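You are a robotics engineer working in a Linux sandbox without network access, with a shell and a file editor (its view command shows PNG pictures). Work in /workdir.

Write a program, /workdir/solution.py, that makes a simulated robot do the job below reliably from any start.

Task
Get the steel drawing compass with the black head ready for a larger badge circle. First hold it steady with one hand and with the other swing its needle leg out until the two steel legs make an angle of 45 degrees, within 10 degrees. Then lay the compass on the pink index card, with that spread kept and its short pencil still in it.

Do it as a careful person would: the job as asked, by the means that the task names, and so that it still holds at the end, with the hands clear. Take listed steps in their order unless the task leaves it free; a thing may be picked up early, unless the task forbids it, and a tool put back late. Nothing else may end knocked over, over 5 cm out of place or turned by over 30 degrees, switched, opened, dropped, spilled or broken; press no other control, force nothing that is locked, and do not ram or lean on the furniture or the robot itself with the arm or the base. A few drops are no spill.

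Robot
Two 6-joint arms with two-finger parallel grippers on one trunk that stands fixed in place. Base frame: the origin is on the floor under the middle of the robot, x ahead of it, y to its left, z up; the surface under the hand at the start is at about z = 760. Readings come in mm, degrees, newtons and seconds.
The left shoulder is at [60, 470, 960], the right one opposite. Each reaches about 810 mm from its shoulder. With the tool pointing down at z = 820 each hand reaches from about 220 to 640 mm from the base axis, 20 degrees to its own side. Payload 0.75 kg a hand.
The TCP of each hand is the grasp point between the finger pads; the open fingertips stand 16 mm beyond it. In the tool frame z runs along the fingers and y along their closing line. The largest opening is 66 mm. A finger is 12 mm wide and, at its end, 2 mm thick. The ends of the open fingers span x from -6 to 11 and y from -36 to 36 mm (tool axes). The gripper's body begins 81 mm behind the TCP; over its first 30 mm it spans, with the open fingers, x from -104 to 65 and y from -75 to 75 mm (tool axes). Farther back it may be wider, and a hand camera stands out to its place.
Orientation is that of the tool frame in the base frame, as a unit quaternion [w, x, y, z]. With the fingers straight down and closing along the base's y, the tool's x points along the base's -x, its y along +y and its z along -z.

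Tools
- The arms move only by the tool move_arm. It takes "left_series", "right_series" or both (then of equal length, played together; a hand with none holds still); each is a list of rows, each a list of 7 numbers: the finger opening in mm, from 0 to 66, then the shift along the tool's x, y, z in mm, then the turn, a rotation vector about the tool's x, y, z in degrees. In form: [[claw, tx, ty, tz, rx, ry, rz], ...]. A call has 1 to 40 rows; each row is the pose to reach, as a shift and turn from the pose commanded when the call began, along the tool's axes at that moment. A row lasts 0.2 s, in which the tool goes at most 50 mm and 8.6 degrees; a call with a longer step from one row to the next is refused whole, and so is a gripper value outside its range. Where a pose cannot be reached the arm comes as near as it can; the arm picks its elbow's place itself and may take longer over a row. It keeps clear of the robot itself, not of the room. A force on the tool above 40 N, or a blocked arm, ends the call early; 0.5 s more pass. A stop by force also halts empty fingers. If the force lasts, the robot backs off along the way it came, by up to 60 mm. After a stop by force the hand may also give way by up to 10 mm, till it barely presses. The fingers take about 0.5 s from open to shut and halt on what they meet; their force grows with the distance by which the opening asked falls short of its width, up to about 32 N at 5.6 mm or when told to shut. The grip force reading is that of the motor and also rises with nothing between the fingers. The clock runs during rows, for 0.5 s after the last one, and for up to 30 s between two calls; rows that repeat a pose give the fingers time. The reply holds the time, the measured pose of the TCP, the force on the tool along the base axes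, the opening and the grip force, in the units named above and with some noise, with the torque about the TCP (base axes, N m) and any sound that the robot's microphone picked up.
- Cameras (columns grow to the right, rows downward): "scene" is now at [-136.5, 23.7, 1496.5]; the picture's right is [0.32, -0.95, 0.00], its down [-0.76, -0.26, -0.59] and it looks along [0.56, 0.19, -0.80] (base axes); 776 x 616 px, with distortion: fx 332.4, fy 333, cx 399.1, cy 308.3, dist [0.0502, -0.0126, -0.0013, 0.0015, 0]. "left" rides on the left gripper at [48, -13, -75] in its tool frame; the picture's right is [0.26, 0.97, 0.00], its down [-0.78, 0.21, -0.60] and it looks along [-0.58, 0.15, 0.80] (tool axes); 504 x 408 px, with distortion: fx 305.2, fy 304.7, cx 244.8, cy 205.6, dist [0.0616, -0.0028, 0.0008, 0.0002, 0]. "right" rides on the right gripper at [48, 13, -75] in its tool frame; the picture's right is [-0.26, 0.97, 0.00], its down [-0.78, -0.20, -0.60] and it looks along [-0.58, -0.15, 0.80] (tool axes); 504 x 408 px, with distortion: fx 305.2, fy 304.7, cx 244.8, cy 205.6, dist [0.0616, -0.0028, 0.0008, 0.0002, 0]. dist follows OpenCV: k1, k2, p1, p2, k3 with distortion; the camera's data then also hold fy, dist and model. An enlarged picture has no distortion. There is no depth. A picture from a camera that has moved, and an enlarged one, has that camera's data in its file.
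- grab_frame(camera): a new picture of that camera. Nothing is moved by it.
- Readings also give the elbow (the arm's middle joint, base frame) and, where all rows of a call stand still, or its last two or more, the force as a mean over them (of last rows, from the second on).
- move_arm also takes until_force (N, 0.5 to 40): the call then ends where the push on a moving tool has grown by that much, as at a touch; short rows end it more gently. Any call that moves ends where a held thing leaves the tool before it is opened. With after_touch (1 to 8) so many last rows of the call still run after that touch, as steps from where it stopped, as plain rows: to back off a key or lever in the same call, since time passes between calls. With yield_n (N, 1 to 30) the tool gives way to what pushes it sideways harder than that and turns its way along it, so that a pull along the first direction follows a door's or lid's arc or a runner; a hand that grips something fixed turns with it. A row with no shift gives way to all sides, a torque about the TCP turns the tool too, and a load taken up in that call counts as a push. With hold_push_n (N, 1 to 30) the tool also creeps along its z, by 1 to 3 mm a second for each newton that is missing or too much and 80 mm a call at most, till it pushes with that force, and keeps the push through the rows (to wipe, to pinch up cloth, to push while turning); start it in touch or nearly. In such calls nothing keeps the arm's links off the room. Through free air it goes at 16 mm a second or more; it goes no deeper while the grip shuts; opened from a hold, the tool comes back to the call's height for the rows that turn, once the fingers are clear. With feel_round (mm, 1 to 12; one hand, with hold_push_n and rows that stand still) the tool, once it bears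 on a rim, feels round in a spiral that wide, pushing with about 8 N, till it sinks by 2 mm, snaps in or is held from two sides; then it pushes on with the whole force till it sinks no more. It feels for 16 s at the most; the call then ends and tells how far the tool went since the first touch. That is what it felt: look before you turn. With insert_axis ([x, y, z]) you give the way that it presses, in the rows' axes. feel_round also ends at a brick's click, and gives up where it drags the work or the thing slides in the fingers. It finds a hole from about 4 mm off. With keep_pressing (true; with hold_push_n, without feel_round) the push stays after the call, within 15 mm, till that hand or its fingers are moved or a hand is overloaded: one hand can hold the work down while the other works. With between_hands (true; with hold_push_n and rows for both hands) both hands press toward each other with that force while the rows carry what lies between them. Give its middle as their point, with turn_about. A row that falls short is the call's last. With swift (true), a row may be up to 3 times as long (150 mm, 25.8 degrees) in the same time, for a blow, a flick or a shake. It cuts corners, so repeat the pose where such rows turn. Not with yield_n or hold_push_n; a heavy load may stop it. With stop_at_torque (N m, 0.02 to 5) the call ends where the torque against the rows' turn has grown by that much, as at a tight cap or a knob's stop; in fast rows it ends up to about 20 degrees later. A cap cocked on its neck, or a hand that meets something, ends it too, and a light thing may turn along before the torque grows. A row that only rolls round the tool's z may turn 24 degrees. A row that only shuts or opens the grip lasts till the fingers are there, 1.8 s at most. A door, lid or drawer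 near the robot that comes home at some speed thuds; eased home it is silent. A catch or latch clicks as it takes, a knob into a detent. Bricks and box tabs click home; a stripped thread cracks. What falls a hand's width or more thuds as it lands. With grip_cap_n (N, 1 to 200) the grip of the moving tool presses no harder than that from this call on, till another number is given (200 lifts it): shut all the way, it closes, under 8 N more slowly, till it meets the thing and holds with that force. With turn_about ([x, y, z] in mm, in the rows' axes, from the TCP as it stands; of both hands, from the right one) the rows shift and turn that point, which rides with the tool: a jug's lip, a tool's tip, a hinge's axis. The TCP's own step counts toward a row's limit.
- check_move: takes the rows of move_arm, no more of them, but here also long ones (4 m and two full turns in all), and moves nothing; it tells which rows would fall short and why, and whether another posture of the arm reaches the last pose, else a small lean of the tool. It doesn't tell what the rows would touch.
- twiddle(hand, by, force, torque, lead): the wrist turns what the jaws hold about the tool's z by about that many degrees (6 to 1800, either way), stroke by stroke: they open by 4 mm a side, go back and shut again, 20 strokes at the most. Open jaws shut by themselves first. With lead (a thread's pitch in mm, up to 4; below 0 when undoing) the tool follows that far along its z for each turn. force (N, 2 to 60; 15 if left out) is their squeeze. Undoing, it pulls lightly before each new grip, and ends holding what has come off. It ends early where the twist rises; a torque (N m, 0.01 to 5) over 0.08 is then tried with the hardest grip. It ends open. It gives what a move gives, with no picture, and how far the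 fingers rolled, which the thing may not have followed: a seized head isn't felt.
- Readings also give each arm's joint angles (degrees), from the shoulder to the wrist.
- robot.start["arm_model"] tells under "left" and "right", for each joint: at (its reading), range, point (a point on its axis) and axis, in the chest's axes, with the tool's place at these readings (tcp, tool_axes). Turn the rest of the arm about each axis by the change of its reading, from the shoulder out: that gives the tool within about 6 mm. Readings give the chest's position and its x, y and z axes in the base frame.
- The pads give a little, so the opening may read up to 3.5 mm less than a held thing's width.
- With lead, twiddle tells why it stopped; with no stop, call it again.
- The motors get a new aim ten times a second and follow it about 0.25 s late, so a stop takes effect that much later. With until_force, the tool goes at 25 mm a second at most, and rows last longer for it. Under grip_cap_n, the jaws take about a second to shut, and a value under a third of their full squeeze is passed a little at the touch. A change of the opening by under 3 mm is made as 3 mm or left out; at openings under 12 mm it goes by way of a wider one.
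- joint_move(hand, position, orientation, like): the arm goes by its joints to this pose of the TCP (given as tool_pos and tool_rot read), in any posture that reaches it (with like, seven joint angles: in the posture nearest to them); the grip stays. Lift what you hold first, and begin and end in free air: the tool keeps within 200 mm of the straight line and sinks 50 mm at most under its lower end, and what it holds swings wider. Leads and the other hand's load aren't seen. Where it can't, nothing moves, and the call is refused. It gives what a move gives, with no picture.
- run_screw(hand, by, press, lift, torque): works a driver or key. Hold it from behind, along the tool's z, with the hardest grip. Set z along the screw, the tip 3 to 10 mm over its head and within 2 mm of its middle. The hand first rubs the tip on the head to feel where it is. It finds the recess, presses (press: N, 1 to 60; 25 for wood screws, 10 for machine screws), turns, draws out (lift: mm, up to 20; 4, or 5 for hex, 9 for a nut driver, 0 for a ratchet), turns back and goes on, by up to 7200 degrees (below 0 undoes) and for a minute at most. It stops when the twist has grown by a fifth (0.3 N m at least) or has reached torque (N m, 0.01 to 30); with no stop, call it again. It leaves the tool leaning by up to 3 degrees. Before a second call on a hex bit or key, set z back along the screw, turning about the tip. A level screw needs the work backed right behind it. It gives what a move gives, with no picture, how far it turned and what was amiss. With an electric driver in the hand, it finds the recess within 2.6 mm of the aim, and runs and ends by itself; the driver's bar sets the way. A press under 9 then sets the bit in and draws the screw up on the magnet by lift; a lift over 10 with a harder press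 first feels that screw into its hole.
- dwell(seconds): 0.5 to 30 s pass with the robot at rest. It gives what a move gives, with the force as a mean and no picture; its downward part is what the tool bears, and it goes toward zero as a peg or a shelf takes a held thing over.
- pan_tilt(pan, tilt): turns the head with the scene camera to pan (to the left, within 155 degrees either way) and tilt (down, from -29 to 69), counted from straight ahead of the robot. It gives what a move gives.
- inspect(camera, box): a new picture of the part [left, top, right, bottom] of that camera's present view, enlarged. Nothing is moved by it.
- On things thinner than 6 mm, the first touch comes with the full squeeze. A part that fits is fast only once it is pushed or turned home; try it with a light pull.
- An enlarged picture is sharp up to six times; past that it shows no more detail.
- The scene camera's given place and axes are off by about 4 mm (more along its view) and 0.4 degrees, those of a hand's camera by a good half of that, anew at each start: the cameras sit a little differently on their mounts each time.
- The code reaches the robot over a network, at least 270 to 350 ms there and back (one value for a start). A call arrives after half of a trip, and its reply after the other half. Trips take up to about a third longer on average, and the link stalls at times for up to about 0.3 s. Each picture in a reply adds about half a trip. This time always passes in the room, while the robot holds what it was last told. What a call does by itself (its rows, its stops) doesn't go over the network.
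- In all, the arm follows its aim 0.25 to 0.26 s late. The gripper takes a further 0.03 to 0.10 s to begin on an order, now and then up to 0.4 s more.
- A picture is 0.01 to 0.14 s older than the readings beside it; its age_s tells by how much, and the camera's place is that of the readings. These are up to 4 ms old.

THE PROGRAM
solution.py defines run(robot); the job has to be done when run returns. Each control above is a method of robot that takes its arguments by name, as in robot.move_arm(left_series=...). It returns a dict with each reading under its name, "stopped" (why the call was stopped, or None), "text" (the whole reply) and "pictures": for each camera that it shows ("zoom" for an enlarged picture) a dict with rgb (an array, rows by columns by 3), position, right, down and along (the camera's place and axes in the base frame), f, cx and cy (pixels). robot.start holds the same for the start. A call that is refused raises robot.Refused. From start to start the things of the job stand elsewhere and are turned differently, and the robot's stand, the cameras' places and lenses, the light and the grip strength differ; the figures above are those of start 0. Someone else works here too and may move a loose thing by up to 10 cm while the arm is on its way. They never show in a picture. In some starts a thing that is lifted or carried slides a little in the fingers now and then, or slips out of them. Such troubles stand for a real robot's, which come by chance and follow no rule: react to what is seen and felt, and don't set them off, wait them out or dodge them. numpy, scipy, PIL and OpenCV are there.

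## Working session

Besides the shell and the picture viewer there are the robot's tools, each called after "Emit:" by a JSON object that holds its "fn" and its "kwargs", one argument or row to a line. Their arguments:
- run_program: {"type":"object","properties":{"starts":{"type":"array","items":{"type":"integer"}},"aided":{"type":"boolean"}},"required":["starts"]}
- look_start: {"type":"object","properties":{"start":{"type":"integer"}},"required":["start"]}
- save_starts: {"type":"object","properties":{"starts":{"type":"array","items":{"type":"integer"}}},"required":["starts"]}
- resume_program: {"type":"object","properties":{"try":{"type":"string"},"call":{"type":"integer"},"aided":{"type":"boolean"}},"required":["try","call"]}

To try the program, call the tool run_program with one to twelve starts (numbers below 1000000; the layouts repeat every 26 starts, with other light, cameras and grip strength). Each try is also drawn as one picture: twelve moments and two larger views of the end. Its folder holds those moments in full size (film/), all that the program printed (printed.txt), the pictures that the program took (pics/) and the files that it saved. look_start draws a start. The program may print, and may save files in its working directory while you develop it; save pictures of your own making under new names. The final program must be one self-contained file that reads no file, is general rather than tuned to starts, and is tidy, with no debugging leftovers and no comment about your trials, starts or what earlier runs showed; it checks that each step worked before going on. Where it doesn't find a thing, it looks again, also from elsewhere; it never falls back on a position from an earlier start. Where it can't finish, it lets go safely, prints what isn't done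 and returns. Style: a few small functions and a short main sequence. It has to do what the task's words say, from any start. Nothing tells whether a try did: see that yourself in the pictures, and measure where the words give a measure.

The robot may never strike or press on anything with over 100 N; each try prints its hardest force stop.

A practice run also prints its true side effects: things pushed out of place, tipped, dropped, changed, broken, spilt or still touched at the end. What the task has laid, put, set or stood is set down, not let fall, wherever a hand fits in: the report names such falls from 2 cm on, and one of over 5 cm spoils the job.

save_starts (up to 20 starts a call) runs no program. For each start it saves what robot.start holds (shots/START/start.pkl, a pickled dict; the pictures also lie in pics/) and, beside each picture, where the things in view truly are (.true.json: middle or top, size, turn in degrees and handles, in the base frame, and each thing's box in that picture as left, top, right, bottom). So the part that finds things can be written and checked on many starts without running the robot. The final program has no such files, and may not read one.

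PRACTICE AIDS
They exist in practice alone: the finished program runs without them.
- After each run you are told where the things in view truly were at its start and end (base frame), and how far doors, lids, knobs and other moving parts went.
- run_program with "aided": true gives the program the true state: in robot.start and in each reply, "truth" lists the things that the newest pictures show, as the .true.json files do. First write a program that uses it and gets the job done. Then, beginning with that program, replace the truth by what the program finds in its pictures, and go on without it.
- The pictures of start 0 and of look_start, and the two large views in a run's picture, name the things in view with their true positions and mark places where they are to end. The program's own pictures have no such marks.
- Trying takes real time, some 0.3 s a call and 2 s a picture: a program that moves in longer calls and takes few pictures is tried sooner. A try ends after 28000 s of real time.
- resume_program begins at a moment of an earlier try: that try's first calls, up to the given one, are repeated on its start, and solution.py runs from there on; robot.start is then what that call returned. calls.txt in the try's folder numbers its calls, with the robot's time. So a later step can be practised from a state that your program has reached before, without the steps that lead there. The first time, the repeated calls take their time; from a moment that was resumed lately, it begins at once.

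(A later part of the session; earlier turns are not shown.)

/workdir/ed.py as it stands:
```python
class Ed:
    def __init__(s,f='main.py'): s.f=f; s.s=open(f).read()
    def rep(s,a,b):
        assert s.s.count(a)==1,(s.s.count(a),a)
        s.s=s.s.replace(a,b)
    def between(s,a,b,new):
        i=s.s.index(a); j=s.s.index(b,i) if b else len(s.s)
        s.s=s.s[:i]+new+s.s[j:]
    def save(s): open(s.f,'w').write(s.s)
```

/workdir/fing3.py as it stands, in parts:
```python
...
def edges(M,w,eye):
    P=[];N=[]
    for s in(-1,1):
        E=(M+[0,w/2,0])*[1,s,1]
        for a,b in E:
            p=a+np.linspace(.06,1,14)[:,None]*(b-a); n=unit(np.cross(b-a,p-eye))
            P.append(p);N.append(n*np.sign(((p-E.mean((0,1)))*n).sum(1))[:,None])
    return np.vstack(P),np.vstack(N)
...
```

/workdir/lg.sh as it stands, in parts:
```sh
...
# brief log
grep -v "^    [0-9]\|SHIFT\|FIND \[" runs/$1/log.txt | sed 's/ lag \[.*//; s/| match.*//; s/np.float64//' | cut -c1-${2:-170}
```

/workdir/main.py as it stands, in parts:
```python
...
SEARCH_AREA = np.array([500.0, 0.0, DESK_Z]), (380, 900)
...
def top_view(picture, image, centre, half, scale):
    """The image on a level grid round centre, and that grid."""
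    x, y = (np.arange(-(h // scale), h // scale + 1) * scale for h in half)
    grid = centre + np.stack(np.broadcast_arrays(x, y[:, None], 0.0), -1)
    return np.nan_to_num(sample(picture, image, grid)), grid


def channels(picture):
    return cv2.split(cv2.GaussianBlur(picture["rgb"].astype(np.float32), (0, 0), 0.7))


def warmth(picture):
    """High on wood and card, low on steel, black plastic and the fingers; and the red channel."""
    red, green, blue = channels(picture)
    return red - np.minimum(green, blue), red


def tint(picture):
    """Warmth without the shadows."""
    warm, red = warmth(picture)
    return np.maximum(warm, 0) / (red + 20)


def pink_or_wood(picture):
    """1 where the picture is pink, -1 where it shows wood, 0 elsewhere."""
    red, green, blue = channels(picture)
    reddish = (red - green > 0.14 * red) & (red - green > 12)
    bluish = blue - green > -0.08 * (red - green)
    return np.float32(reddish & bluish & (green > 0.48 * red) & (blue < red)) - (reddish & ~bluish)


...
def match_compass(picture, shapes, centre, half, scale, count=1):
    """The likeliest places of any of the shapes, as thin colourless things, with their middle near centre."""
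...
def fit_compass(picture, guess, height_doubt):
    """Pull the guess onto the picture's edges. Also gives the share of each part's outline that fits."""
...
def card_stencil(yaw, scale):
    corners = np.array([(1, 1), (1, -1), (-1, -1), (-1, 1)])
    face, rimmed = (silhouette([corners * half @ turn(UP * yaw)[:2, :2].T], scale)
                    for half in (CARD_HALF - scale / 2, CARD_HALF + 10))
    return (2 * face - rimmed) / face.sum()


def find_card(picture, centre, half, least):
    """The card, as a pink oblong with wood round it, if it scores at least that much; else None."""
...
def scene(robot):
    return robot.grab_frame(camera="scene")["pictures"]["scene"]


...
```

View /workdir/runs/022_start7014/pics/091_scene.png

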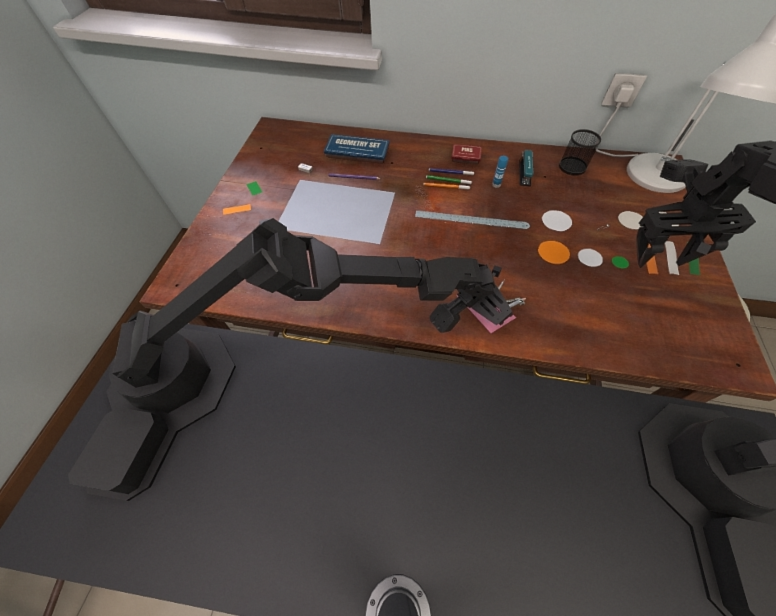

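View /workdir/runs/022_start7014/pics/100_left.png

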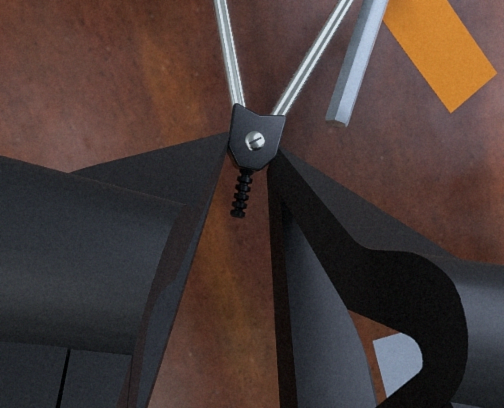

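```bash
cd /workdir && cat > cls.py <<'EOF'
import sys, cv2, numpy as np, main as M
out=[]
for f in sys.argv[2:]:
    im=cv2.cvtColor(cv2.imread(f),cv2.COLOR_BGR2RGB)
    c=M.pink_or_wood({'rgb':im})
    v=np.zeros_like(im); v[c>0]=(255,100,200); v[c<0]=(90,60,20)
    o=np.hstack([im,v]); o=cv2.resize(o,(1400,int(1400*o.shape[0]/o.shape[1])))
    out.append(o)
cv2.imwrite(sys.argv[1],cv2.cvtColor(np.vstack(out),cv2.COLOR_RGB2BGR))
EOF
python cls.py /tmp/c1.png runs/022_start7014/pics/091_scene.png runs/022_start7014/pics/100_left.png; cat runs/022_start7014/pics/091_scene.json | head -c 600; ls shots | wc -l; ls runs | wc -l
```

```text
{"position": [-137.1, 11.6, 1492.3], "right": [0.1635, -0.9865, 0.0], "down": [-0.8261, -0.1369, -0.5467], "along": [0.5393, 0.0894, -0.8374], "f": 364.1, "cx": 399.1, "cy": 308.3, "fy": 364.8, "dist": [0.0502, -0.0126, -0.0013, 0.0015, 0], "model": "radial", "age_s": 0.118}26
64
```

View /tmp/c1.png

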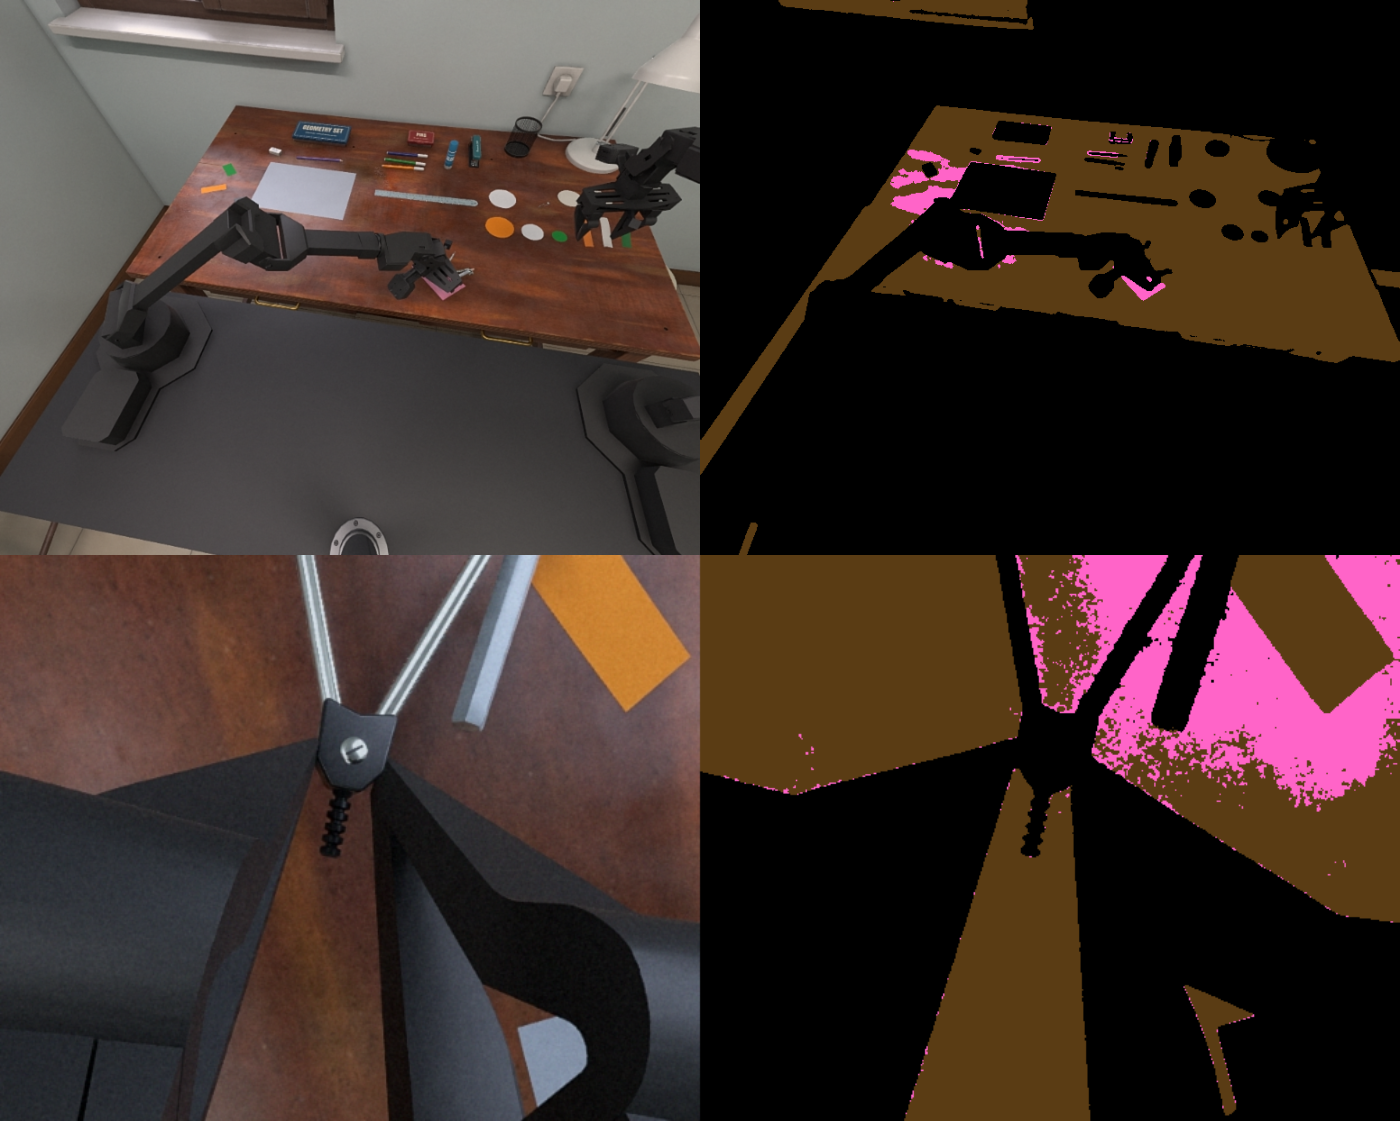

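```bash
cd /workdir && cat > cstat.py <<'EOF'
import sys, glob, json, re, os, cv2, numpy as np, main as M
def load(f):
    p={k:(np.array(v) if isinstance(v,list) else v) for k,v in json.load(open(f[:-4]+'.json')).items()}
    p['rgb']=cv2.cvtColor(cv2.imread(f),cv2.COLOR_BGR2RGB); return p
if __name__=='__main__':
  for d in sorted(glob.glob('runs/*'))+sorted(glob.glob('shots/*')):
    f=d+'/pics/000_scene.png'
    if not os.path.exists(f): continue
    fs=sorted(glob.glob(d+'/pics/*_scene.png'))
    p=load(fs[min(1,len(fs)-1)])
    c=M.find_card(p,*M.SEARCH_AREA,least=0.5)
    if c is None: print(d,None); continue
    r,g,b=M.channels(p)
    col=M.pink_or_wood(p)
    view=lambda im,ce,h:M.top_view(p,im,ce,h,2.0)[0]
    m=view(col,c.centre,(25,25))>0.9
    R,G,B=[view(x,c.centre,(25,25))[m] for x in (r,g,b)]
    # other pink
    v,grid=M.top_view(p,col,*M.SEARCH_AREA,4.0)
    o=cv2.erode(np.uint8((v>0.9)&(np.linalg.norm(grid-c.centre,axis=-1)>100)),np.ones((3,3)))>0
    R2,G2,B2=[M.top_view(p,x,*M.SEARCH_AREA,4.0)[0][o] for x in (r,g,b)]
    s=f"{d:22s} card {np.median(R):.0f} {np.median(G):.0f} {np.median(B):.0f}  rg {np.median((R-G)/R):.2f} bg {np.median((B-G)/(R-G)):.2f}"
    if o.sum()>10: s+=f" | other {o.sum()*16/9652:.2f} {np.median(R2):.0f} {np.median(G2):.0f} {np.median(B2):.0f} rg {np.median((R2-G2)/R2):.2f} bg {np.percentile((B2-G2)/(R2-G2),[50,90]).round(2)}"
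    print(s)
EOF
python cstat.py
```

```text
runs/002_start1        card 166 112 132  rg 0.32 bg 0.39
runs/004_start6        card 224 150 162  rg 0.33 bg 0.16
runs/005_start1        card 159 105 124  rg 0.32 bg 0.38
runs/006_start1        card 159 105 124  rg 0.32 bg 0.38
runs/007_start1        card 159 105 124  rg 0.32 bg 0.38
runs/007_start8        card 246 174 194  rg 0.29 bg 0.27 | other 0.02 120 93 114 rg 0.22 bg [0.79 0.81]
runs/008_start3        card 198 133 155  rg 0.32 bg 0.33 | other 0.03 98 82 95 rg 0.19 bg [0.75 0.9 ]
runs/009_start1        card 159 105 124  rg 0.32 bg 0.38
runs/010_start2        card 215 147 167  rg 0.32 bg 0.29
runs/011_start2        card 215 147 167  rg 0.32 bg 0.29
runs/012_start11       card 232 155 170  rg 0.34 bg 0.19 | other 0.03 128 104 115 rg 0.19 bg [0.66 0.82]
runs/012_start13       card 205 147 174  rg 0.28 bg 0.47
runs/012_start17       card 214 138 154  rg 0.35 bg 0.20 | other 0.05 106 84 99 rg 0.21 bg [0.67 0.83]
runs/012_start20       card 179 126 148  rg 0.30 bg 0.42 | other 0.03 117 93 109 rg 0.19 bg [0.52 0.79]
runs/012_start6        card 226 149 163  rg 0.34 bg 0.18
runs/012_start8        card 245 174 194  rg 0.29 bg 0.27 | other 0.06 118 92 112 rg 0.22 bg [0.73 0.82]
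runs/013_start0        card 196 130 143  rg 0.33 bg 0.19 | other 0.07 80 61 72 rg 0.24 bg [0.54 0.62]
runs/013_start4        card 224 154 177  rg 0.31 bg 0.32 | other 0.04 126 101 120 rg 0.20 bg [0.75 0.88]
runs/013_start5        card 184 129 153  rg 0.30 bg 0.43
runs/013_start6        card 226 149 163  rg 0.34 bg 0.18
runs/013_start7        card 222 144 160  rg 0.35 bg 0.20 | other 0.07 119 93 115 rg 0.23 bg [0.77 0.92]
runs/013_start9        card 167 110 137  rg 0.35 bg 0.45
runs/014_start0        card 196 130 143  rg 0.33 bg 0.19 | other 0.07 80 61 72 rg 0.24 bg [0.54 0.62]
runs/014_start15       card 223 151 166  rg 0.32 bg 0.21
runs/014_start21       card 227 154 177  rg 0.32 bg 0.31 | other 0.03 144 118 136 rg 0.18 bg [0.81 0.88]
runs/014_start6        card 226 149 163  rg 0.34 bg 0.18
runs/014_start7        card 222 144 160  rg 0.35 bg 0.20 | other 0.07 119 93 115 rg 0.23 bg [0.77 0.92]
runs/015_start30       card 242 169 193  rg 0.30 bg 0.34 | other 0.04 105 84 103 rg 0.23 bg [0.56 0.87]
runs/015_start32       card 228 148 166  rg 0.35 bg 0.22
runs/015_start36       card 220 148 167  rg 0.32 bg 0.25
runs/015_start38       card 210 143 172  rg 0.33 bg 0.42 | other 0.02 113 84 83 rg 0.26 bg [-0.04 -0.02]
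runs/015_start40       card 196 132 156  rg 0.32 bg 0.38 | other 0.33 161 134 135 rg 0.17 bg [0.01 0.06]
runs/015_start58       card 234 157 176  rg 0.33 bg 0.25
runs/016_start10       card 254 195 219  rg 0.23 bg 0.41
runs/016_start12       card 234 150 168  rg 0.36 bg 0.21 | other 0.08 119 92 110 rg 0.23 bg [0.69 0.82]
runs/016_start36       card 220 148 167  rg 0.32 bg 0.25
runs/016_start40       card 196 132 156  rg 0.32 bg 0.38 | other 0.33 161 134 135 rg 0.17 bg [0.01 0.06]
runs/017_start16       card 243 148 162  rg 0.39 bg 0.15 | other 0.07 124 91 113 rg 0.27 bg [0.67 0.77]
runs/017_start18       card 227 159 171  rg 0.30 bg 0.17 | other 0.11 103 78 96 rg 0.24 bg [0.72 0.82]
runs/017_start19       card 249 168 190  rg 0.33 bg 0.28 | other 0.05 133 105 127 rg 0.21 bg [0.72 0.8 ]
runs/017_start22       card 234 157 177  rg 0.33 bg 0.26 | other 0.06 119 90 114 rg 0.23 bg [0.72 0.87]
runs/017_start23       card 220 151 173  rg 0.32 bg 0.31
runs/017_start24       card 234 163 185  rg 0.31 bg 0.31 | other 0.03 123 98 119 rg 0.22 bg [0.8  0.91]
runs/017_start25       card 192 124 142  rg 0.36 bg 0.26
runs/019_start25       card 192 124 142  rg 0.36 bg 0.26
runs/019_start4        card 224 154 177  rg 0.31 bg 0.32 | other 0.04 126 101 119 rg 0.20 bg [0.74 0.88]
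runs/019_start84       card 193 129 149  rg 0.33 bg 0.31 | other 0.02 97 75 75 rg 0.23 bg [0.01 0.03]
runs/020_start1001     card 201 142 170  rg 0.29 bg 0.48
runs/020_start2002     card 167 119 149  rg 0.29 bg 0.60 | other 0.35 133 110 110 rg 0.18 bg [0.   0.06]
runs/020_start3003     card 183 123 148  rg 0.33 bg 0.41 | other 0.05 128 103 102 rg 0.20 bg [-0.02 -0.01]
runs/020_start4004     card 190 135 148  rg 0.30 bg 0.23 | other 0.04 91 71 83 rg 0.22 bg [0.63 0.7 ]
runs/020_start5006     card 204 137 153  rg 0.33 bg 0.23 | other 0.05 91 70 87 rg 0.24 bg [0.8  0.88]
runs/020_start6010     card 184 124 148  rg 0.33 bg 0.38 | other 0.65 101 77 77 rg 0.24 bg [-0.01  0.07]
runs/021_start7000     card 180 115 126  rg 0.36 bg 0.17
runs/021_start7001     card 194 132 145  rg 0.32 bg 0.21 | other 0.02 106 83 94 rg 0.22 bg [0.4  0.49]
runs/021_start7003     card 239 185 222  rg 0.22 bg 0.69
runs/021_start7011     card 236 186 215  rg 0.21 bg 0.59
runs/021_start7014     card 214 137 159  rg 0.36 bg 0.28 | other 3.19 145 112 112 rg 0.23 bg [0.   0.06]
runs/021_start7022     card 162 101 114  rg 0.38 bg 0.21 | other 0.03 75 57 67 rg 0.23 bg [0.66 0.87]
runs/022_start7000     card 180 115 126  rg 0.36 bg 0.17
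runs/022_start7001     card 194 132 145  rg 0.32 bg 0.21 | other 0.02 106 83 94 rg 0.22 bg [0.4  0.49]
runs/022_start7011     card 236 186 215  rg 0.21 bg 0.59
runs/022_start7014     card 214 137 159  rg 0.36 bg 0.29 | other 3.20 145 112 112 rg 0.23 bg [0.   0.06]
shots/0                card 195 129 142  rg 0.34 bg 0.19
shots/1                card 159 105 124  rg 0.32 bg 0.38
shots/10               card 254 181 203  rg 0.29 bg 0.31
shots/11               card 230 153 168  rg 0.34 bg 0.19
shots/12               card 227 146 163  rg 0.36 bg 0.21
shots/13               card 202 145 172  rg 0.28 bg 0.47
shots/14               card 209 144 164  rg 0.32 bg 0.30 | other 0.07 111 87 105 rg 0.22 bg [0.74 0.82]
shots/15               card 215 145 160  rg 0.33 bg 0.21
shots/16               card 231 140 155  rg 0.40 bg 0.16 | other 0.07 124 92 114 rg 0.27 bg [0.67 0.75]
shots/17               card 214 138 153  rg 0.36 bg 0.21 | other 0.05 109 86 103 rg 0.21 bg [0.68 0.83]
shots/18               card 226 156 167  rg 0.31 bg 0.16 | other 0.12 98 75 92 rg 0.24 bg [0.73 0.82]
shots/19               card 248 166 188  rg 0.33 bg 0.27 | other 0.03 141 114 132 rg 0.20 bg [0.74 0.82]
shots/2                card 205 139 158  rg 0.32 bg 0.29
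shots/20               card 168 118 140  rg 0.30 bg 0.43
shots/21               card 226 153 176  rg 0.32 bg 0.31
shots/22               card 228 151 171  rg 0.33 bg 0.26 | other 0.02 116 94 110 rg 0.21 bg [0.77 0.85]
shots/23               card 216 148 170  rg 0.32 bg 0.31
shots/24               card 232 160 183  rg 0.31 bg 0.31
shots/25               card 180 116 134  rg 0.36 bg 0.28
shots/3                card 198 133 155  rg 0.32 bg 0.33 | other 0.03 98 82 95 rg 0.19 bg [0.75 0.9 ]
shots/4                card 217 147 169  rg 0.32 bg 0.31
shots/5                card 176 122 145  rg 0.30 bg 0.42
shots/6                card 226 150 163  rg 0.34 bg 0.18
shots/7                card 220 143 159  rg 0.35 bg 0.20 | other 0.07 117 93 114 rg 0.22 bg [0.8  0.92]
shots/8                card 246 174 194  rg 0.29 bg 0.27 | other 0.02 120 93 114 rg 0.22 bg [0.79 0.81]
shots/9                card 159 104 130  rg 0.35 bg 0.45
```

```bash
cd /workdir && cat > cstat2.py <<'EOF'
import glob, os, cv2, numpy as np, main as M
from cstat import load
seen=set()
for d in sorted(glob.glob('runs/*'),reverse=True):
    st=d.split('start')[-1]
    fs=sorted(glob.glob(d+'/pics/*_scene.png'))
    if st in seen or len(fs)<2: continue
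    seen.add(st)
    c=M.find_card(load(fs[-1]),*M.SEARCH_AREA,least=0.5)
    if c is None: continue
    for h in('left','right'):
        res=[];wood=[]
        for f in sorted(glob.glob(d+f'/pics/*_{h}.png')):
            p=load(f); r,g,b=M.channels(p)
            red=(r-g>0.14*r)&(r-g>12); hue=(b-g)/np.maximum(r-g,1)
            m=M.top_view(p,np.float32(red),c.centre,(15,15),1.0)[0]>0.99
            if m.sum()>200 and p['position'][2]<950:
                H=M.top_view(p,hue,c.centre,(15,15),1.0)[0][m]; G=M.top_view(p,g,c.centre,(15,15),1.0)[0][m]
                res.append((np.percentile(H,10),np.median(H),np.median(G)))
            elif red.mean()>0.2 and np.linalg.norm(p['position'][:2]-c.centre[:2])>250: wood.append(np.percentile(hue[red],[50,95]))
        if res: print(f"{d:22s} {h:5s} n{len(res):2d} card hue10/50,G",np.median(res,axis=0).round(2),'min',np.min(res,axis=0).round(2),' wood',np.max(wood,axis=0).round(2) if wood else '')
EOF
python cstat2.py
```

```text
runs/022_start7014     left  n 5 card hue10/50,G [ 0.48  0.51 96.1 ] min [ 0.48  0.51 89.01]  wood [-0.25  0.14]
runs/022_start7014     right n10 card hue10/50,G [ 0.35  0.38 90.24] min [ 0.33  0.37 80.78]  wood 
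runs/022_start7011     left  n14 card hue10/50,G [  0.24   0.27 149.76] min [  0.24   0.26 133.43]  wood [-0.4  -0.31]
runs/022_start7001     left  n 4 card hue10/50,G [  0.25   0.28 127.24] min [  0.25   0.28 121.17]  wood [-0.48 -0.37]
runs/022_start7001     right n 2 card hue10/50,G [  0.34   0.38 127.57] min [  0.34   0.38 126.7 ]  wood 
runs/022_start7000     left  n 2 card hue10/50,G [ 0.2   0.22 83.6 ] min [ 0.2   0.22 81.07]  wood [-0.45 -0.32]
runs/021_start7022     left  n 7 card hue10/50,G [  0.18   0.19 108.22] min [ 0.15  0.17 84.4 ]  wood [-0.46 -0.32]
runs/021_start7022     right n 2 card hue10/50,G [ 0.18  0.19 92.98] min [ 0.17  0.19 90.41]  wood 
runs/021_start7003     left  n 9 card hue10/50,G [  0.37   0.4  166.76] min [-0.49 -0.44 96.83]  wood [-0.46 -0.32]
runs/021_start7003     right n 2 card hue10/50,G [-0.44 -0.4  83.9 ] min [-0.44 -0.4  82.85]  wood 
runs/020_start6010     right n 2 card hue10/50,G [ 0.29  0.31 82.39] min [ 0.29  0.31 82.16]  wood 
runs/020_start5006     right n 4 card hue10/50,G [8.0000e-02 1.3000e-01 1.0212e+02] min [-0.46 -0.43 35.56]  wood 
runs/020_start4004     left  n 5 card hue10/50,G [1.0000e-01 1.4000e-01 1.1004e+02] min [6.0000e-02 1.3000e-01 1.0112e+02]  wood 
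runs/020_start3003     left  n 4 card hue10/50,G [  0.33   0.36 133.99] min [  0.33   0.35 129.59]  wood [-0.39 -0.22]
runs/020_start3003     right n 4 card hue10/50,G [  0.31   0.33 141.08] min [  0.3    0.32 126.12]  wood 
runs/020_start2002     left  n 4 card hue10/50,G [ 0.29  0.32 98.97] min [ 0.28  0.31 85.79]  wood 
runs/020_start1001     left  n 6 card hue10/50,G [  0.35   0.38 104.16] min [  0.35   0.37 102.07]  wood [-0.38 -0.26]
runs/020_start1001     right n 4 card hue10/50,G [  0.37   0.4  148.03] min [  0.36   0.38 146.6 ]  wood 
runs/019_start84       left  n 2 card hue10/50,G [ 0.13  0.15 77.76] min [ 0.13  0.15 75.36]  wood [-0.44 -0.36]
runs/019_start4        right n 2 card hue10/50,G [  0.21   0.25 139.51] min [  0.21   0.25 137.23]  wood 
runs/019_start25       left  n 4 card hue10/50,G [  0.2    0.22 146.95] min [  0.2    0.22 139.38]  wood [-0.42 -0.28]
runs/019_start25       right n 2 card hue10/50,G [-0.46 -0.38 40.22] min [-0.46 -0.39 37.52]  wood 
runs/017_start24       left  n 6 card hue10/50,G [  0.22   0.24 125.63] min [  0.21   0.23 110.3 ]  wood 
runs/017_start23       left  n 7 card hue10/50,G [ 0.17  0.18 94.88] min [ 0.12  0.16 78.24]  wood [-0.44 -0.35]
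runs/017_start22       left  n 7 card hue10/50,G [ 0.1   0.25 99.59] min [9.000e-02 2.500e-01 9.258e+01]  wood [-0.41 -0.27]
runs/017_start22       right n 2 card hue10/50,G [  0.24   0.27 110.72] min [ 0.23  0.27 96.2 ]  wood 
runs/017_start19       left  n 6 card hue10/50,G [  0.24   0.26 121.86] min [  0.22   0.24 110.37]  wood [-0.37 -0.23]
runs/017_start19       right n 2 card hue10/50,G [  0.2    0.22 129.06] min [  0.2    0.22 125.82]  wood 
runs/017_start18       left  n 5 card hue10/50,G [7.0000e-02 1.4000e-01 1.1663e+02] min [6.0000e-02 1.4000e-01 1.1334e+02]  wood [-0.41 -0.29]
runs/017_start18       right n 4 card hue10/50,G [  0.36   0.4  145.24] min [  0.35   0.38 109.29]  wood 
runs/017_start16       left  n 6 card hue10/50,G [  0.16   0.19 102.22] min [ 0.14  0.18 91.36]  wood [-0.38 -0.29]
runs/017_start16       right n 2 card hue10/50,G [9.000e-02 1.700e-01 9.542e+01] min [9.000e-02 1.700e-01 9.394e+01]  wood 
runs/016_start40       left  n 3 card hue10/50,G [ 0.22  0.26 99.92] min [ 0.22  0.25 91.92]  wood [-0.38 -0.25]
runs/016_start40       right n 2 card hue10/50,G [ 0.09  0.14 85.13] min [-3.000e-02  5.000e-02  3.024e+01]  wood 
runs/016_start36       left  n 2 card hue10/50,G [  0.24   0.26 128.63] min [  0.24   0.26 121.19]  wood [-0.42 -0.29]
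runs/016_start36       right n 2 card hue10/50,G [  0.18   0.2  142.1 ] min [  0.18   0.2  135.  ]  wood 
runs/016_start12       left  n 9 card hue10/50,G [-5.0000e-02  2.1000e-01  1.1092e+02] min [-0.46 -0.43 58.05]  wood [-0.42 -0.3 ]
runs/016_start12       right n 2 card hue10/50,G [-0.12 -0.09 82.33] min [-0.49 -0.45 61.84]  wood 
runs/016_start10       left  n 2 card hue10/50,G [  0.26   0.3  124.02] min [  0.26   0.3  122.45]  wood [-0.49 -0.34]
runs/016_start10       right n 2 card hue10/50,G [  0.31   0.34 124.32] min [  0.31   0.33 122.7 ]  wood 
runs/015_start58       left  n 2 card hue10/50,G [  0.18   0.21 130.12] min [  0.18   0.21 125.  ]  wood [-0.41 -0.33]
runs/015_start38       left  n 6 card hue10/50,G [  0.25   0.27 114.78] min [ 0.23  0.26 80.33]  wood [-0.38 -0.29]
runs/015_start38       right n 2 card hue10/50,G [  0.22   0.24 152.12] min [  0.22   0.24 151.88]  wood 
runs/015_start32       left  n 2 card hue10/50,G [1.0000e-01 1.4000e-01 1.0656e+02] min [1.0000e-01 1.4000e-01 1.0399e+02]  wood [-0.42 -0.35]
runs/015_start30       right n 5 card hue10/50,G [  0.16   0.18 139.55] min [  0.13   0.15 106.19]  wood 
runs/014_start7        right n 2 card hue10/50,G [  0.18   0.21 133.6 ] min [  0.18   0.21 127.38]  wood 
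runs/014_start6        left  n 2 card hue10/50,G [1.0000e-01 1.3000e-01 1.1871e+02] min [1.0000e-01 1.2000e-01 1.1136e+02]  wood [-0.41 -0.26]
runs/014_start21       left  n 3 card hue10/50,G [  0.16   0.19 131.11] min [  0.15   0.19 130.42]  wood 
runs/014_start15       left  n 6 card hue10/50,G [  0.18   0.22 121.64] min [  0.17   0.21 102.82]  wood [-0.43 -0.32]
runs/014_start15       right n 2 card hue10/50,G [  0.17   0.21 127.59] min [  0.17   0.21 126.36]  wood 
runs/014_start0        left  n 6 card hue10/50,G [7.000e-02 1.300e-01 7.876e+01] min [-0.57 -0.48 40.73]  wood [-0.47 -0.33]
runs/014_start0        right n 2 card hue10/50,G [-0.25 -0.17 79.23] min [-0.6  -0.51 55.89]  wood 
runs/013_start9        left  n 7 card hue10/50,G [ 0.32  0.38 82.99] min [ 0.27  0.37 74.9 ]  wood [-0.41 -0.28]
runs/013_start9        right n 2 card hue10/50,G [ 0.36  0.42 85.66] min [ 0.36  0.42 83.6 ]  wood 
runs/013_start5        right n 4 card hue10/50,G [  0.24   0.27 116.8 ] min [  0.23   0.27 114.16]  wood 
runs/012_start8        left  n 7 card hue10/50,G [6.0000e-02 2.5000e-01 1.1382e+02] min [-0.5  -0.46 65.57]  wood 
runs/012_start8        right n 2 card hue10/50,G [-0.47 -0.4  46.85] min [-0.47 -0.4  45.95]  wood 
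runs/012_start20       left  n 7 card hue10/50,G [  0.34   0.36 129.65] min [  0.33   0.36 126.59]  wood [-0.39 -0.24]
runs/012_start20       right n 4 card hue10/50,G [  0.68   0.71 105.72] min [ 0.65  0.68 93.46]  wood 
runs/012_start17       left  n 8 card hue10/50,G [ 0.14  0.16 99.36] min [ 0.11  0.15 88.69]  wood [-0.4 -0.3]
runs/012_start13       right n 2 card hue10/50,G [  0.24   0.26 127.87] min [  0.23   0.26 126.29]  wood [-0.39 -0.3 ]
runs/012_start11       left  n 6 card hue10/50,G [  0.17   0.19 169.74] min [1.5000e-01 1.6000e-01 1.5839e+02]  wood [-0.45 -0.33]
runs/012_start11       right n 3 card hue10/50,G [  0.14   0.2  137.09] min [ -0.41   0.19 133.71]  wood 
runs/011_start2        right n 4 card hue10/50,G [ 0.17  0.19 84.66] min [-0.44 -0.36 53.06]  wood 
```

```bash
cd /workdir && grep "CARD\|==\|SETBACK\|relay\|LEFT\|SEAT" runs/022_start7011/log.txt | sed 's/np.float64//' | cut -c1-150; cat runs/021_start7014/printed.txt; cat t3.py
```

```text
== survey call 0 t 0
== clear_hands call 0 t 0
  CARD 006_scene Card(centre=array([268., -33., 760.]), yaw=(128.5))
  LEFT the legs stand at 21 degrees overhang 248.2
== pick_up call 8 t 9.9
  SEAT u 8.4 v 12.1 y -1.5 w 30.6 twist 0.1 pitch -2.6 roll 1.4 s 19.9
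  SEAT u 9.1 v 11.2 y 0.5 w 15.8 twist -2.6 pitch -1.7 roll 0.8 s 20.1
== swing_leg call 30 t 46.4
  SEAT u 9.8 v 10.6 y 0.0 w 15.6 twist -1.9 pitch -0.2 roll 0.1 s 20.4
== sweep call 34 t 52.5
  SEAT u 9.9 v 9.9 y 0.1 w 15.6 twist -1.9 pitch 1.5 roll 0.1 s 33.1
  SEAT u 9.7 v 10.2 y 0.1 w 15.4 twist -2.6 pitch 0.4 roll -0.3 s 43.0
  SEAT u 9.5 v 10.5 y 0.2 w 15.4 twist -2.9 pitch -0.5 roll -0.3 s 42.7
== aim_at_card call 58 t 87.2
  CARD 059_scene Card(centre=array([266., -33., 760.]), yaw=(127.0))
  SEAT u 11.7 v 13.2 y 0.2 w 15.2 twist -1.9 pitch 4.1 roll -0.6 s 42.2
  CARD 068_left Card(centre=array([250. , -21. , 759.9]), yaw=(134.5))
  relay_pose left [341.3  87.  778.1] yaw 89.3 lean 30.0
== put_down call 68 t 108.5
== survey call 84 t 134.6
== clear_hands call 84 t 134.6
  CARD 089_scene Card(centre=array([268., -33., 760.]), yaw=(128.5))
  LEFT the compass does not lie on the card overhang 188.0
== pick_up call 91 t 142.8
  SEAT u 11.7 v 13.9 y -1.7 w 30.0 twist -0.1 pitch -4.8 roll 2.3 s 42.0
  SEAT u 12.4 v 13.1 y 0.3 w 15.2 twist -1.8 pitch -3.2 roll 2.2 s 42.1
  SEAT u 6.8 v 12.7 y 2.1 w 30.2 twist -1.9 pitch -2.4 roll 1.7 s 42.1
  SEAT u 6.8 v 13.4 y -0.2 w 15.8 twist 0.1 pitch -4.6 roll 1.6 s 41.3
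  SEAT u 11.0 v 13.1 y 0.2 w 30.2 twist -0.1 pitch -4.9 roll 1.6 s 41.3
  SEAT u 11.1 v 13.3 y 0.2 w 15.2 twist 0.3 pitch -5.6 roll 1.6 s 41.3
== aim_at_card call 137 t 202.6
  CARD 138_scene Card(centre=array([268., -32., 760.]), yaw=(128.5))
  SEAT u 14.0 v 14.9 y 0.1 w 15.0 twist -1.6 pitch 1.3 roll 0.3 s 42.3
  CARD 145_left Card(centre=array([247. , -17. , 760.8]), yaw=(134.5))
  relay_pose left [323.   94.9 780.7] yaw 89.9 lean 30.0
== put_down call 145 t 217.7
== survey call 163 t 245.9
== clear_hands call 163 t 245.9
  CARD 168_scene Card(centre=array([268., -33., 760.]), yaw=(128.5))
  LEFT the compass does not lie on the card overhang 177.7
== pick_up call 170 t 254.3
  SEAT u 8.5 v 13.7 y -0.3 w 30.2 twist -0.6 pitch -3.2 roll 0.5 s 41.7
  SEAT u 8.8 v 13.6 y -0.3 w 15.6 twist 0.7 pitch -5.3 roll 0.5 s 41.1
== aim_at_card call 191 t 286.6
  CARD 192_scene Card(centre=array([268., -32., 760.]), yaw=(128.5))
  SEAT u 10.3 v 15.4 y -0.3 w 15.4 twist -1.1 pitch -0.6 roll 0.4 s 41.8
  CARD 200_left Card(centre=array([250., -19., 761.]), yaw=(134.5))
  relay_pose left [327.2  83.1 781.4] yaw 90.0 lean 30.0
== put_down call 200 t 302.9
== survey call 220 t 333.3
== clear_hands call 220 t 333.3
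  CARD 225_scene Card(centre=array([268., -33., 760.]), yaw=(128.5))
  LEFT the compass does not lie on the card overhang 169.8
== pick_up call 227 t 341.5
  SEAT u 11.4 v 14.2 y -4.2 w 30.0 twist -0.2 pitch -3.4 roll 1.2 s 41.9
  SEAT u 11.9 v 13.5 y -0.1 w 15.2 twist -2.7 pitch -2.0 roll 1.3 s 42.0
  SEAT u 11.3 v 13.4 y 4.5 w 30.2 twist -2.7 pitch -2.4 roll 0.7 s 42.0
  SEAT u 11.7 v 13.2 y 0.1 w 15.2 twist 0.2 pitch -5.5 roll 1.5 s 41.3
== aim_at_card call 259 t 386.2
  CARD 260_scene Card(centre=array([268., -32., 760.]), yaw=(128.5))
  SEAT u 12.0 v 13.6 y -0.5 w 15.2 twist 0.3 pitch -2.4 roll 0.5 s 42.0
  CARD 267_left Card(centre=array([248. , -18. , 761.3]), yaw=(134.5))
  relay_pose left [331.6  82.6 779.9] yaw 89.9 lean 30.0
== put_down call 267 t 401.4
== survey call 286 t 431.5
== clear_hands call 286 t 431.5
  CARD 291_scene Card(centre=array([268., -33., 760.]), yaw=(128.5))
  LEFT the compass does not lie on the card overhang 177.5
== pick_up call 293 t 439.9
  SEAT u 6.8 v 13.5 y 1.3 w 29.4 twist -0.1 pitch -2.9 roll 1.2 s 41.7
  SEAT u 6.9 v 13.8 y -0.9 w 16.0 twist 1.7 pitch -4.5 roll 0.6 s 41.2
  SEAT u 13.1 v 13.5 y -3.5 w 30.2 twist 1.9 pitch -5.4 roll 1.2 s 41.2
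  SEAT u 13.9 v 13.1 y 0.0 w 15.0 twist -0.3 pitch -3.3 roll 1.4 s 42.0
  SEAT u 9.0 v 13.1 y 1.1 w 30.0 twist -0.5 pitch -2.9 roll 1.1 s 42.0
  SEAT u 9.0 v 13.7 y -0.4 w 15.6 twist 0.5 pitch -5.4 roll 1.1 s 41.1
== aim_at_card call 336 t 496.8
  CARD 337_scene Card(centre=array([268., -32., 760.]), yaw=(128.5))
  SEAT u 13.2 v 16.0 y -0.2 w 15.0 twist -1.9 pitch 2.0 roll 1.2 s 42.2
  CARD 344_left Card(centre=array([262. , -32. , 761.1]), yaw=(133.0))
== put_down call 344 t 512.0
== survey call 360 t 530.2
== clear_hands call 360 t 530.2
  CARD 366_scene Card(centre=array([268., -31., 760.]), yaw=(128.5))
  LEFT None overhang 8.2
  LEFT None overhang 8.2
Not done: the compass does not lie on the card
from main import *
import main,pickle,json,time,sys
np.set_printoptions(precision=0,suppress=True,linewidth=200)
class Rb: pass
def P(p): return None if p is None else (*map(int,p.position[:2]),int(wrap(p.yaw)))
def put(a,pose): a.pose=pose; a.axes=pose.axes; a.joints=a.joints_at(pose.position,pose.axes)
def trav(a,pose):
    r=''
    if not a.reaches(pose):
        spot = np.array([400, 240 * a.side, max(pose.position[2], a.pose.position[2])]); v=Pose(spot, bearing(a.shoulder - spot), pose.lean)
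        r='(via)' if a.reaches(v) else '(VIA FAIL1)'; put(a,v)
        if not a.reaches(pose): r+='(VIA FAIL2)'
    put(a,pose); return r
def sim(s,rng=None):
    d=pickle.load(open(f'shots/{s}/start.pkl','rb')); rb=Rb(); rb.start=d
    T={t['name']:t for c in['scene','left','right'] for t in json.load(open(f'shots/{s}/pics/000_{c}.true.json'))['things']}
    arms=Arm(rb,'left'),Arm(rb,'right'); arms[0].other,arms[1].other=arms[::-1]
    t0=time.time(); pic=d['pictures']['scene']
    tc=T['index card']; cc=np.array(tc['centre'],float)
    piv=np.array(T['compass head']['pivot'],float)
    comp=c0=Compass(piv,turn(UP*(27.5 if s%26==6 else -17.5)),20)
    yaw=tc['yaw']
    if rng is not None:
        while 1:
            sh=turn(UP*rng.uniform(0,360))@[rng.uniform(40,100),0,0]; which=rng.random()<.6
            c2=cc+sh*which; comp=Compass(piv+sh*(not which),turn(UP*(not which)*rng.uniform(-25,25))@c0.axes,20)
            if min(c2[0]-50,comp.pivot[0]-30)>piv[0]-200 and norm(c2-comp.middle)>110: break
        cc=c2
    line=f"{s} card {cc[:2]} {yaw%180:.0f} c {comp.pivot[:2]} {comp.heading:.0f}"
    card=Card(cc,yaw); ok=False
    for rnd in range(4):
        desk=Desk(comp,card,sorted(free_spots(pic,c0),key=lambda p:norm(p-comp.middle)))
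        for a in arms: put(a,Pose(np.array([380,385*a.side,980.]),bearing(a.shoulder-[380,385*a.side,980.]),0.))
        try: a,g=choose_grasp(arms,desk); p=g.pose_for(comp)
        except Setback: line+=' NO GRASP'; break
        line+=f" | {a.name[0]} {wrap(p.yaw-comp.heading):.0f},{g.lean:.0f} sl{a.slack(p):.0f}"+trav(a,p.raised(HOVER))+trav(a,p)
        a.origin=a.pose; a.grasp=g
        a.take_on(comp.placed(comp.pivot,a.pose.yaw)); put(a,a.pose.raised(CARRY))
        if not comp.is_spread(6) and g.lean==30:
            m=meeting_pose(a,a.grasp,a.carried()); line+=f" meet {P(m)}"
            if m: line+=trav(a,m); line+=trav(a.other,sweep_pose(a.carried())[0].raised(50)); a.load=a.load._replace(spread=45)
        p=card_pose(a,card,6) if a.load.is_spread(6) else None
        if p:
            line+=trav(a,p.raised(CARRY))+trav(a,p); oh=a.carried().overhang(card); line+=f" card {P(p)} oh {oh:.0f} sl {a.slack(p):.0f}"; ok=oh<7 and 'FAIL' not in line and rnd<2; break
        p=relay_pose(a,desk,card); line+=f" relay {P(p)}{' ORIGIN' if p is a.origin else ''}"+trav(a,p.raised(CARRY))+trav(a,p); comp=a.carried()
    return ok,line+f' {time.time()-t0:.1f}'
if sys.argv[1:2]==['r']:
    rng=np.random.default_rng(int(sys.argv[2]))
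    for k in range(int(sys.argv[3])):
        ok,line=sim(k%26,rng)
        if not ok: print(line,flush=True)
else:
    for s in (map(int,sys.argv[1:]) if sys.argv[1:] else range(26)): print(sim(s)[1])
```

View /workdir/runs/021_start7000/pics/144_right.png

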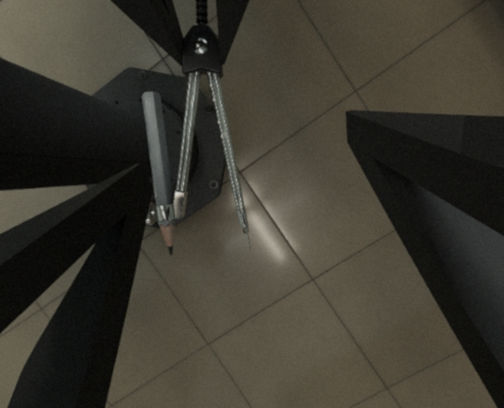

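View /workdir/runs/021_start7000/pics/148_right.png

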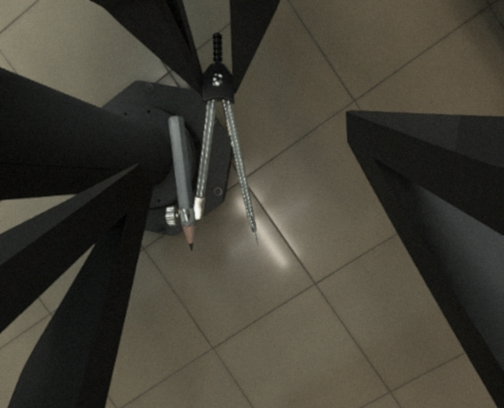

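```bash
cd /workdir && cp main.py main_v3.py && cat > e1.py <<'EOF'
from ed import Ed
e=Ed()
e.rep('''def tint(picture):
    """Warmth without the shadows."""
    warm, red = warmth(picture)
    return np.maximum(warm, 0) / (red + 20)
''','''def tint(picture, dark=0):
    """Warmth without the shadows. With dark above 0, dark ground stands out from the steel as well."""
    warm, red = warmth(picture)
    return (np.maximum(warm, 0) + dark) / (red + 20)
''')
e.between('def pink_or_wood','def best_matches','''def pink_or_wood(picture):
    """From 1 where the picture is pink to -1 where it shows wood; 0 where it is neither."""
    red, green, blue = channels(picture)
    reddish = (red - green > 0.14 * red) & (red - green > 12)
    pinkness = np.clip(7 * (blue - green) / np.maximum(red - green, 1) + 0.2, -1, 1)
    return pinkness * (reddish & ((pinkness < 0) | (green > 0.48 * red) & (blue < red)))


''')
e.rep('''def match_compass(picture, shapes, centre, half, scale, count=1):
    """The likeliest places of any of the shapes, as thin colourless things, with their middle near centre."""
    view, grid = top_view(picture, tint(picture), centre, np.add(half, 70), scale)
''','''def match_compass(picture, image, shapes, centre, half, scale, count=1):
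    """The likeliest places of any of the shapes, as thin dips in the image, with their middle near centre."""
    view, grid = top_view(picture, image, centre, np.add(half, 70), scale)
''')
e.rep('def fit_compass(picture, guess, height_doubt):','def fit_compass(picture, image, guess, height_doubt):')
e.rep('''    """Pull the guess onto the picture's edges. Also gives the share of each part's outline that fits."""
    image, compass = tint(picture), guess
    sigmas = np.array(''','''    """Pull the guess onto the image's edges. Also gives the share of each part's outline that fits."""
    compass, sigmas = guess, np.array(''')
e.between('    match, = match_compass(picture, shapes, guess.middle','def card_stencil','''    for image in (tint(picture), tint(picture, dark=20)):
        match, = match_compass(picture, image, shapes, guess.middle, (within, within), 1.0)
        compass, fits = fit_compass(picture, image, match, height_doubt)
        shares = [fits[name] for name in ("needle leg", "pencil leg", "pencil")]
        if min(shares) > 0.3 and np.mean(shares) > 0.6:
            return compass
    return None


''')
e.rep('''    pink = (top_view(picture, colours, centre, (90, 90), 1.0)[0] > 0) * np.maximum(card_stencil(card.yaw, 1.0), 0)
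''','''    pink = top_view(picture, colours, centre, (90, 90), 1.0)[0].clip(0) * card_stencil(card.yaw, 1.0).clip(0)
''')
e.rep('match_compass(picture, shapes, centre + PIVOT','match_compass(picture, tint(picture), shapes, centre + PIVOT')
e.rep('find_card(scene(robot), *SEARCH_AREA, least=0.6) or card','find_card(scene(robot), card.centre, (100, 100), least=0.6) or card')
e.save()
EOF
python e1.py; grep -n "FIND\|FIT" runs/022_start7000/log.txt | cut -c1-190 | head -24; ls runs/021_start7000/pics | grep right.png
```

```text
11:  FIT 008_zoom piv [639.4 471.2 765. ] h 31.6 up [-3.3  0.8] s 5.0 | 0.10 0.08 0.03 0.29 0.62 0.29 0.25 0.44 | match d [-3.8  2.8 -0. ]
12:  FIND NONE guess piv [645.3 478.  765. ] h 20.0 up [0. 0.] s 20.0
13:  FIT 009_zoom piv [507.1 681.9 765. ] h 27.0 up [-0.2  2.6] s 20.5 | 1.00 1.00 1.00 0.83 1.00 0.57 0.90 1.00 | match d [-1.4  0.1  0. ]
14:  FIND [-3.1 -2.1 -0. ] guess piv [510.3 684.1 765. ] h 30.0 up [0. 0.] s 20.0
21:  FIT 013_left piv [499.4 676.2 765.5] h 25.9 up [-3.4 -1.3] s 19.8 | 1.00 1.00 0.94 0.88 1.00 1.00 1.00 1.00 | match d [ 1.7 -0.3 -0.6]
22:  FIND [-7.7 -5.7  0.6] guess piv [507.1 681.9 765. ] h 27.0 up [-0.2  2.6] s 20.5
25:  FIT 016_left piv [500.9 671.8 765. ] h 25.7 up [-3.2 -3.4] s 20.0 | 1.00 0.00 1.00 0.88 1.00 1.00 1.00 0.94 | match d [0.5 0.4 0.5]
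26:  FIND [ 1.5 -4.4 -0.5] guess piv [499.4 676.2 765.5] h 25.9 up [-3.4 -1.3] s 19.8
42:  FIT 030_left piv [498.6 674.7 766.1] h 21.0 up [-2.  -4.1] s 19.9 | 1.00 0.00 1.00 0.98 0.75 0.64 0.75 1.00 | match d [-0.4 -1.2 -1.3]
43:  FIND [0.1 1.1 1.3] guess piv [498.6 673.5 764.9] h 26.2 up [-2.8 -3.1] s 20.0
82:  FIT 061_zoom piv [653.9 490.6 765. ] h -130.6 up [0.2 0.1] s 57.1 | 0.00 0.50 0.00 0.10 0.00 0.00 0.50 0.17 | match d [-5.5 -6.6 -0. ]
83:  FIND NONE guess piv [664.7 489.1 765. ] h -150.0 up [-0.  0.] s 45.0
84:  FIT 062_zoom piv [581.6 474.3 765. ] h 20.3 up [-0.8 -0.6] s 36.5 | 0.24 0.00 0.50 0.00 0.00 0.57 0.75 0.28 | match d [10.5  4.6  0. ]
85:  FIND NONE guess piv [602.1 483.8 765. ] h 20.0 up [ 0. -0.] s 20.0
86:  FIT 063_zoom piv [671.5 830.2 765. ] h -42.6 up [-2.  -0.9] s 10.7 | 0.33 0.50 0.44 0.00 0.00 1.00 0.50 0.22 | match d [-1.  -5.3  0. ]
87:  FIND NONE guess piv [679.3 829.  765. ] h -20.0 up [-0. -0.] s 45.0
88:  FIT 064_zoom piv [516.7 713.1 765. ] h -8.2 up [0.2 3.8] s 20.5 | 1.00 1.00 0.94 0.76 0.62 0.71 1.00 1.00 | match d [-1.8 -0.3  0. ]
89:  FIND [-6.9 -4.6 -0. ] guess piv [523.6 717.8 765. ] h -10.0 up [0. 0.] s 20.0
97:  FIT 069_left piv [499.1 705.8 759. ] h -7.4 up [-1.8  1.4] s 19.9 | 1.00 1.00 1.00 0.93 1.00 1.00 1.00 1.00 | match d [0.6 1.4 6. ]
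98:  FIND [-17.6  -7.4  -6. ] guess piv [516.7 713.1 765. ] h -8.2 up [0.2 3.8] s 20.5
101:  FIT 072_left piv [502.9 701.8 760.3] h -8.2 up [-1.2 -0.4] s 20.1 | 1.00 0.00 1.00 0.95 0.75 1.00 1.00 1.00 | match d [ 0.2 -1.  -1.3]
102:  FIND [ 3.8 -4.   1.3] guess piv [499.1 705.8 759. ] h -7.4 up [-1.8  1.4] s 19.9
118:  FIT 086_left piv [504.4 702.3 761.8] h -10.3 up [-0.3 -2. ] s 20.2 | 1.00 0.00 1.00 1.00 0.00 0.71 0.62 0.83 | match d [-0.5 -0.7 -1.7]
119:  FIND [2.5 0.7 1.7] guess piv [501.9 701.6 760.1] h -8.3 up [-0.9  0. ] s 20.1
000_right.png
144_right.png
148_right.png
219_right.png
225_right.png
289_right.png
293_right.png
361_right.png
365_right.png
426_right.png
430_right.png
435_right.png
495_right.png
498_right.png
```

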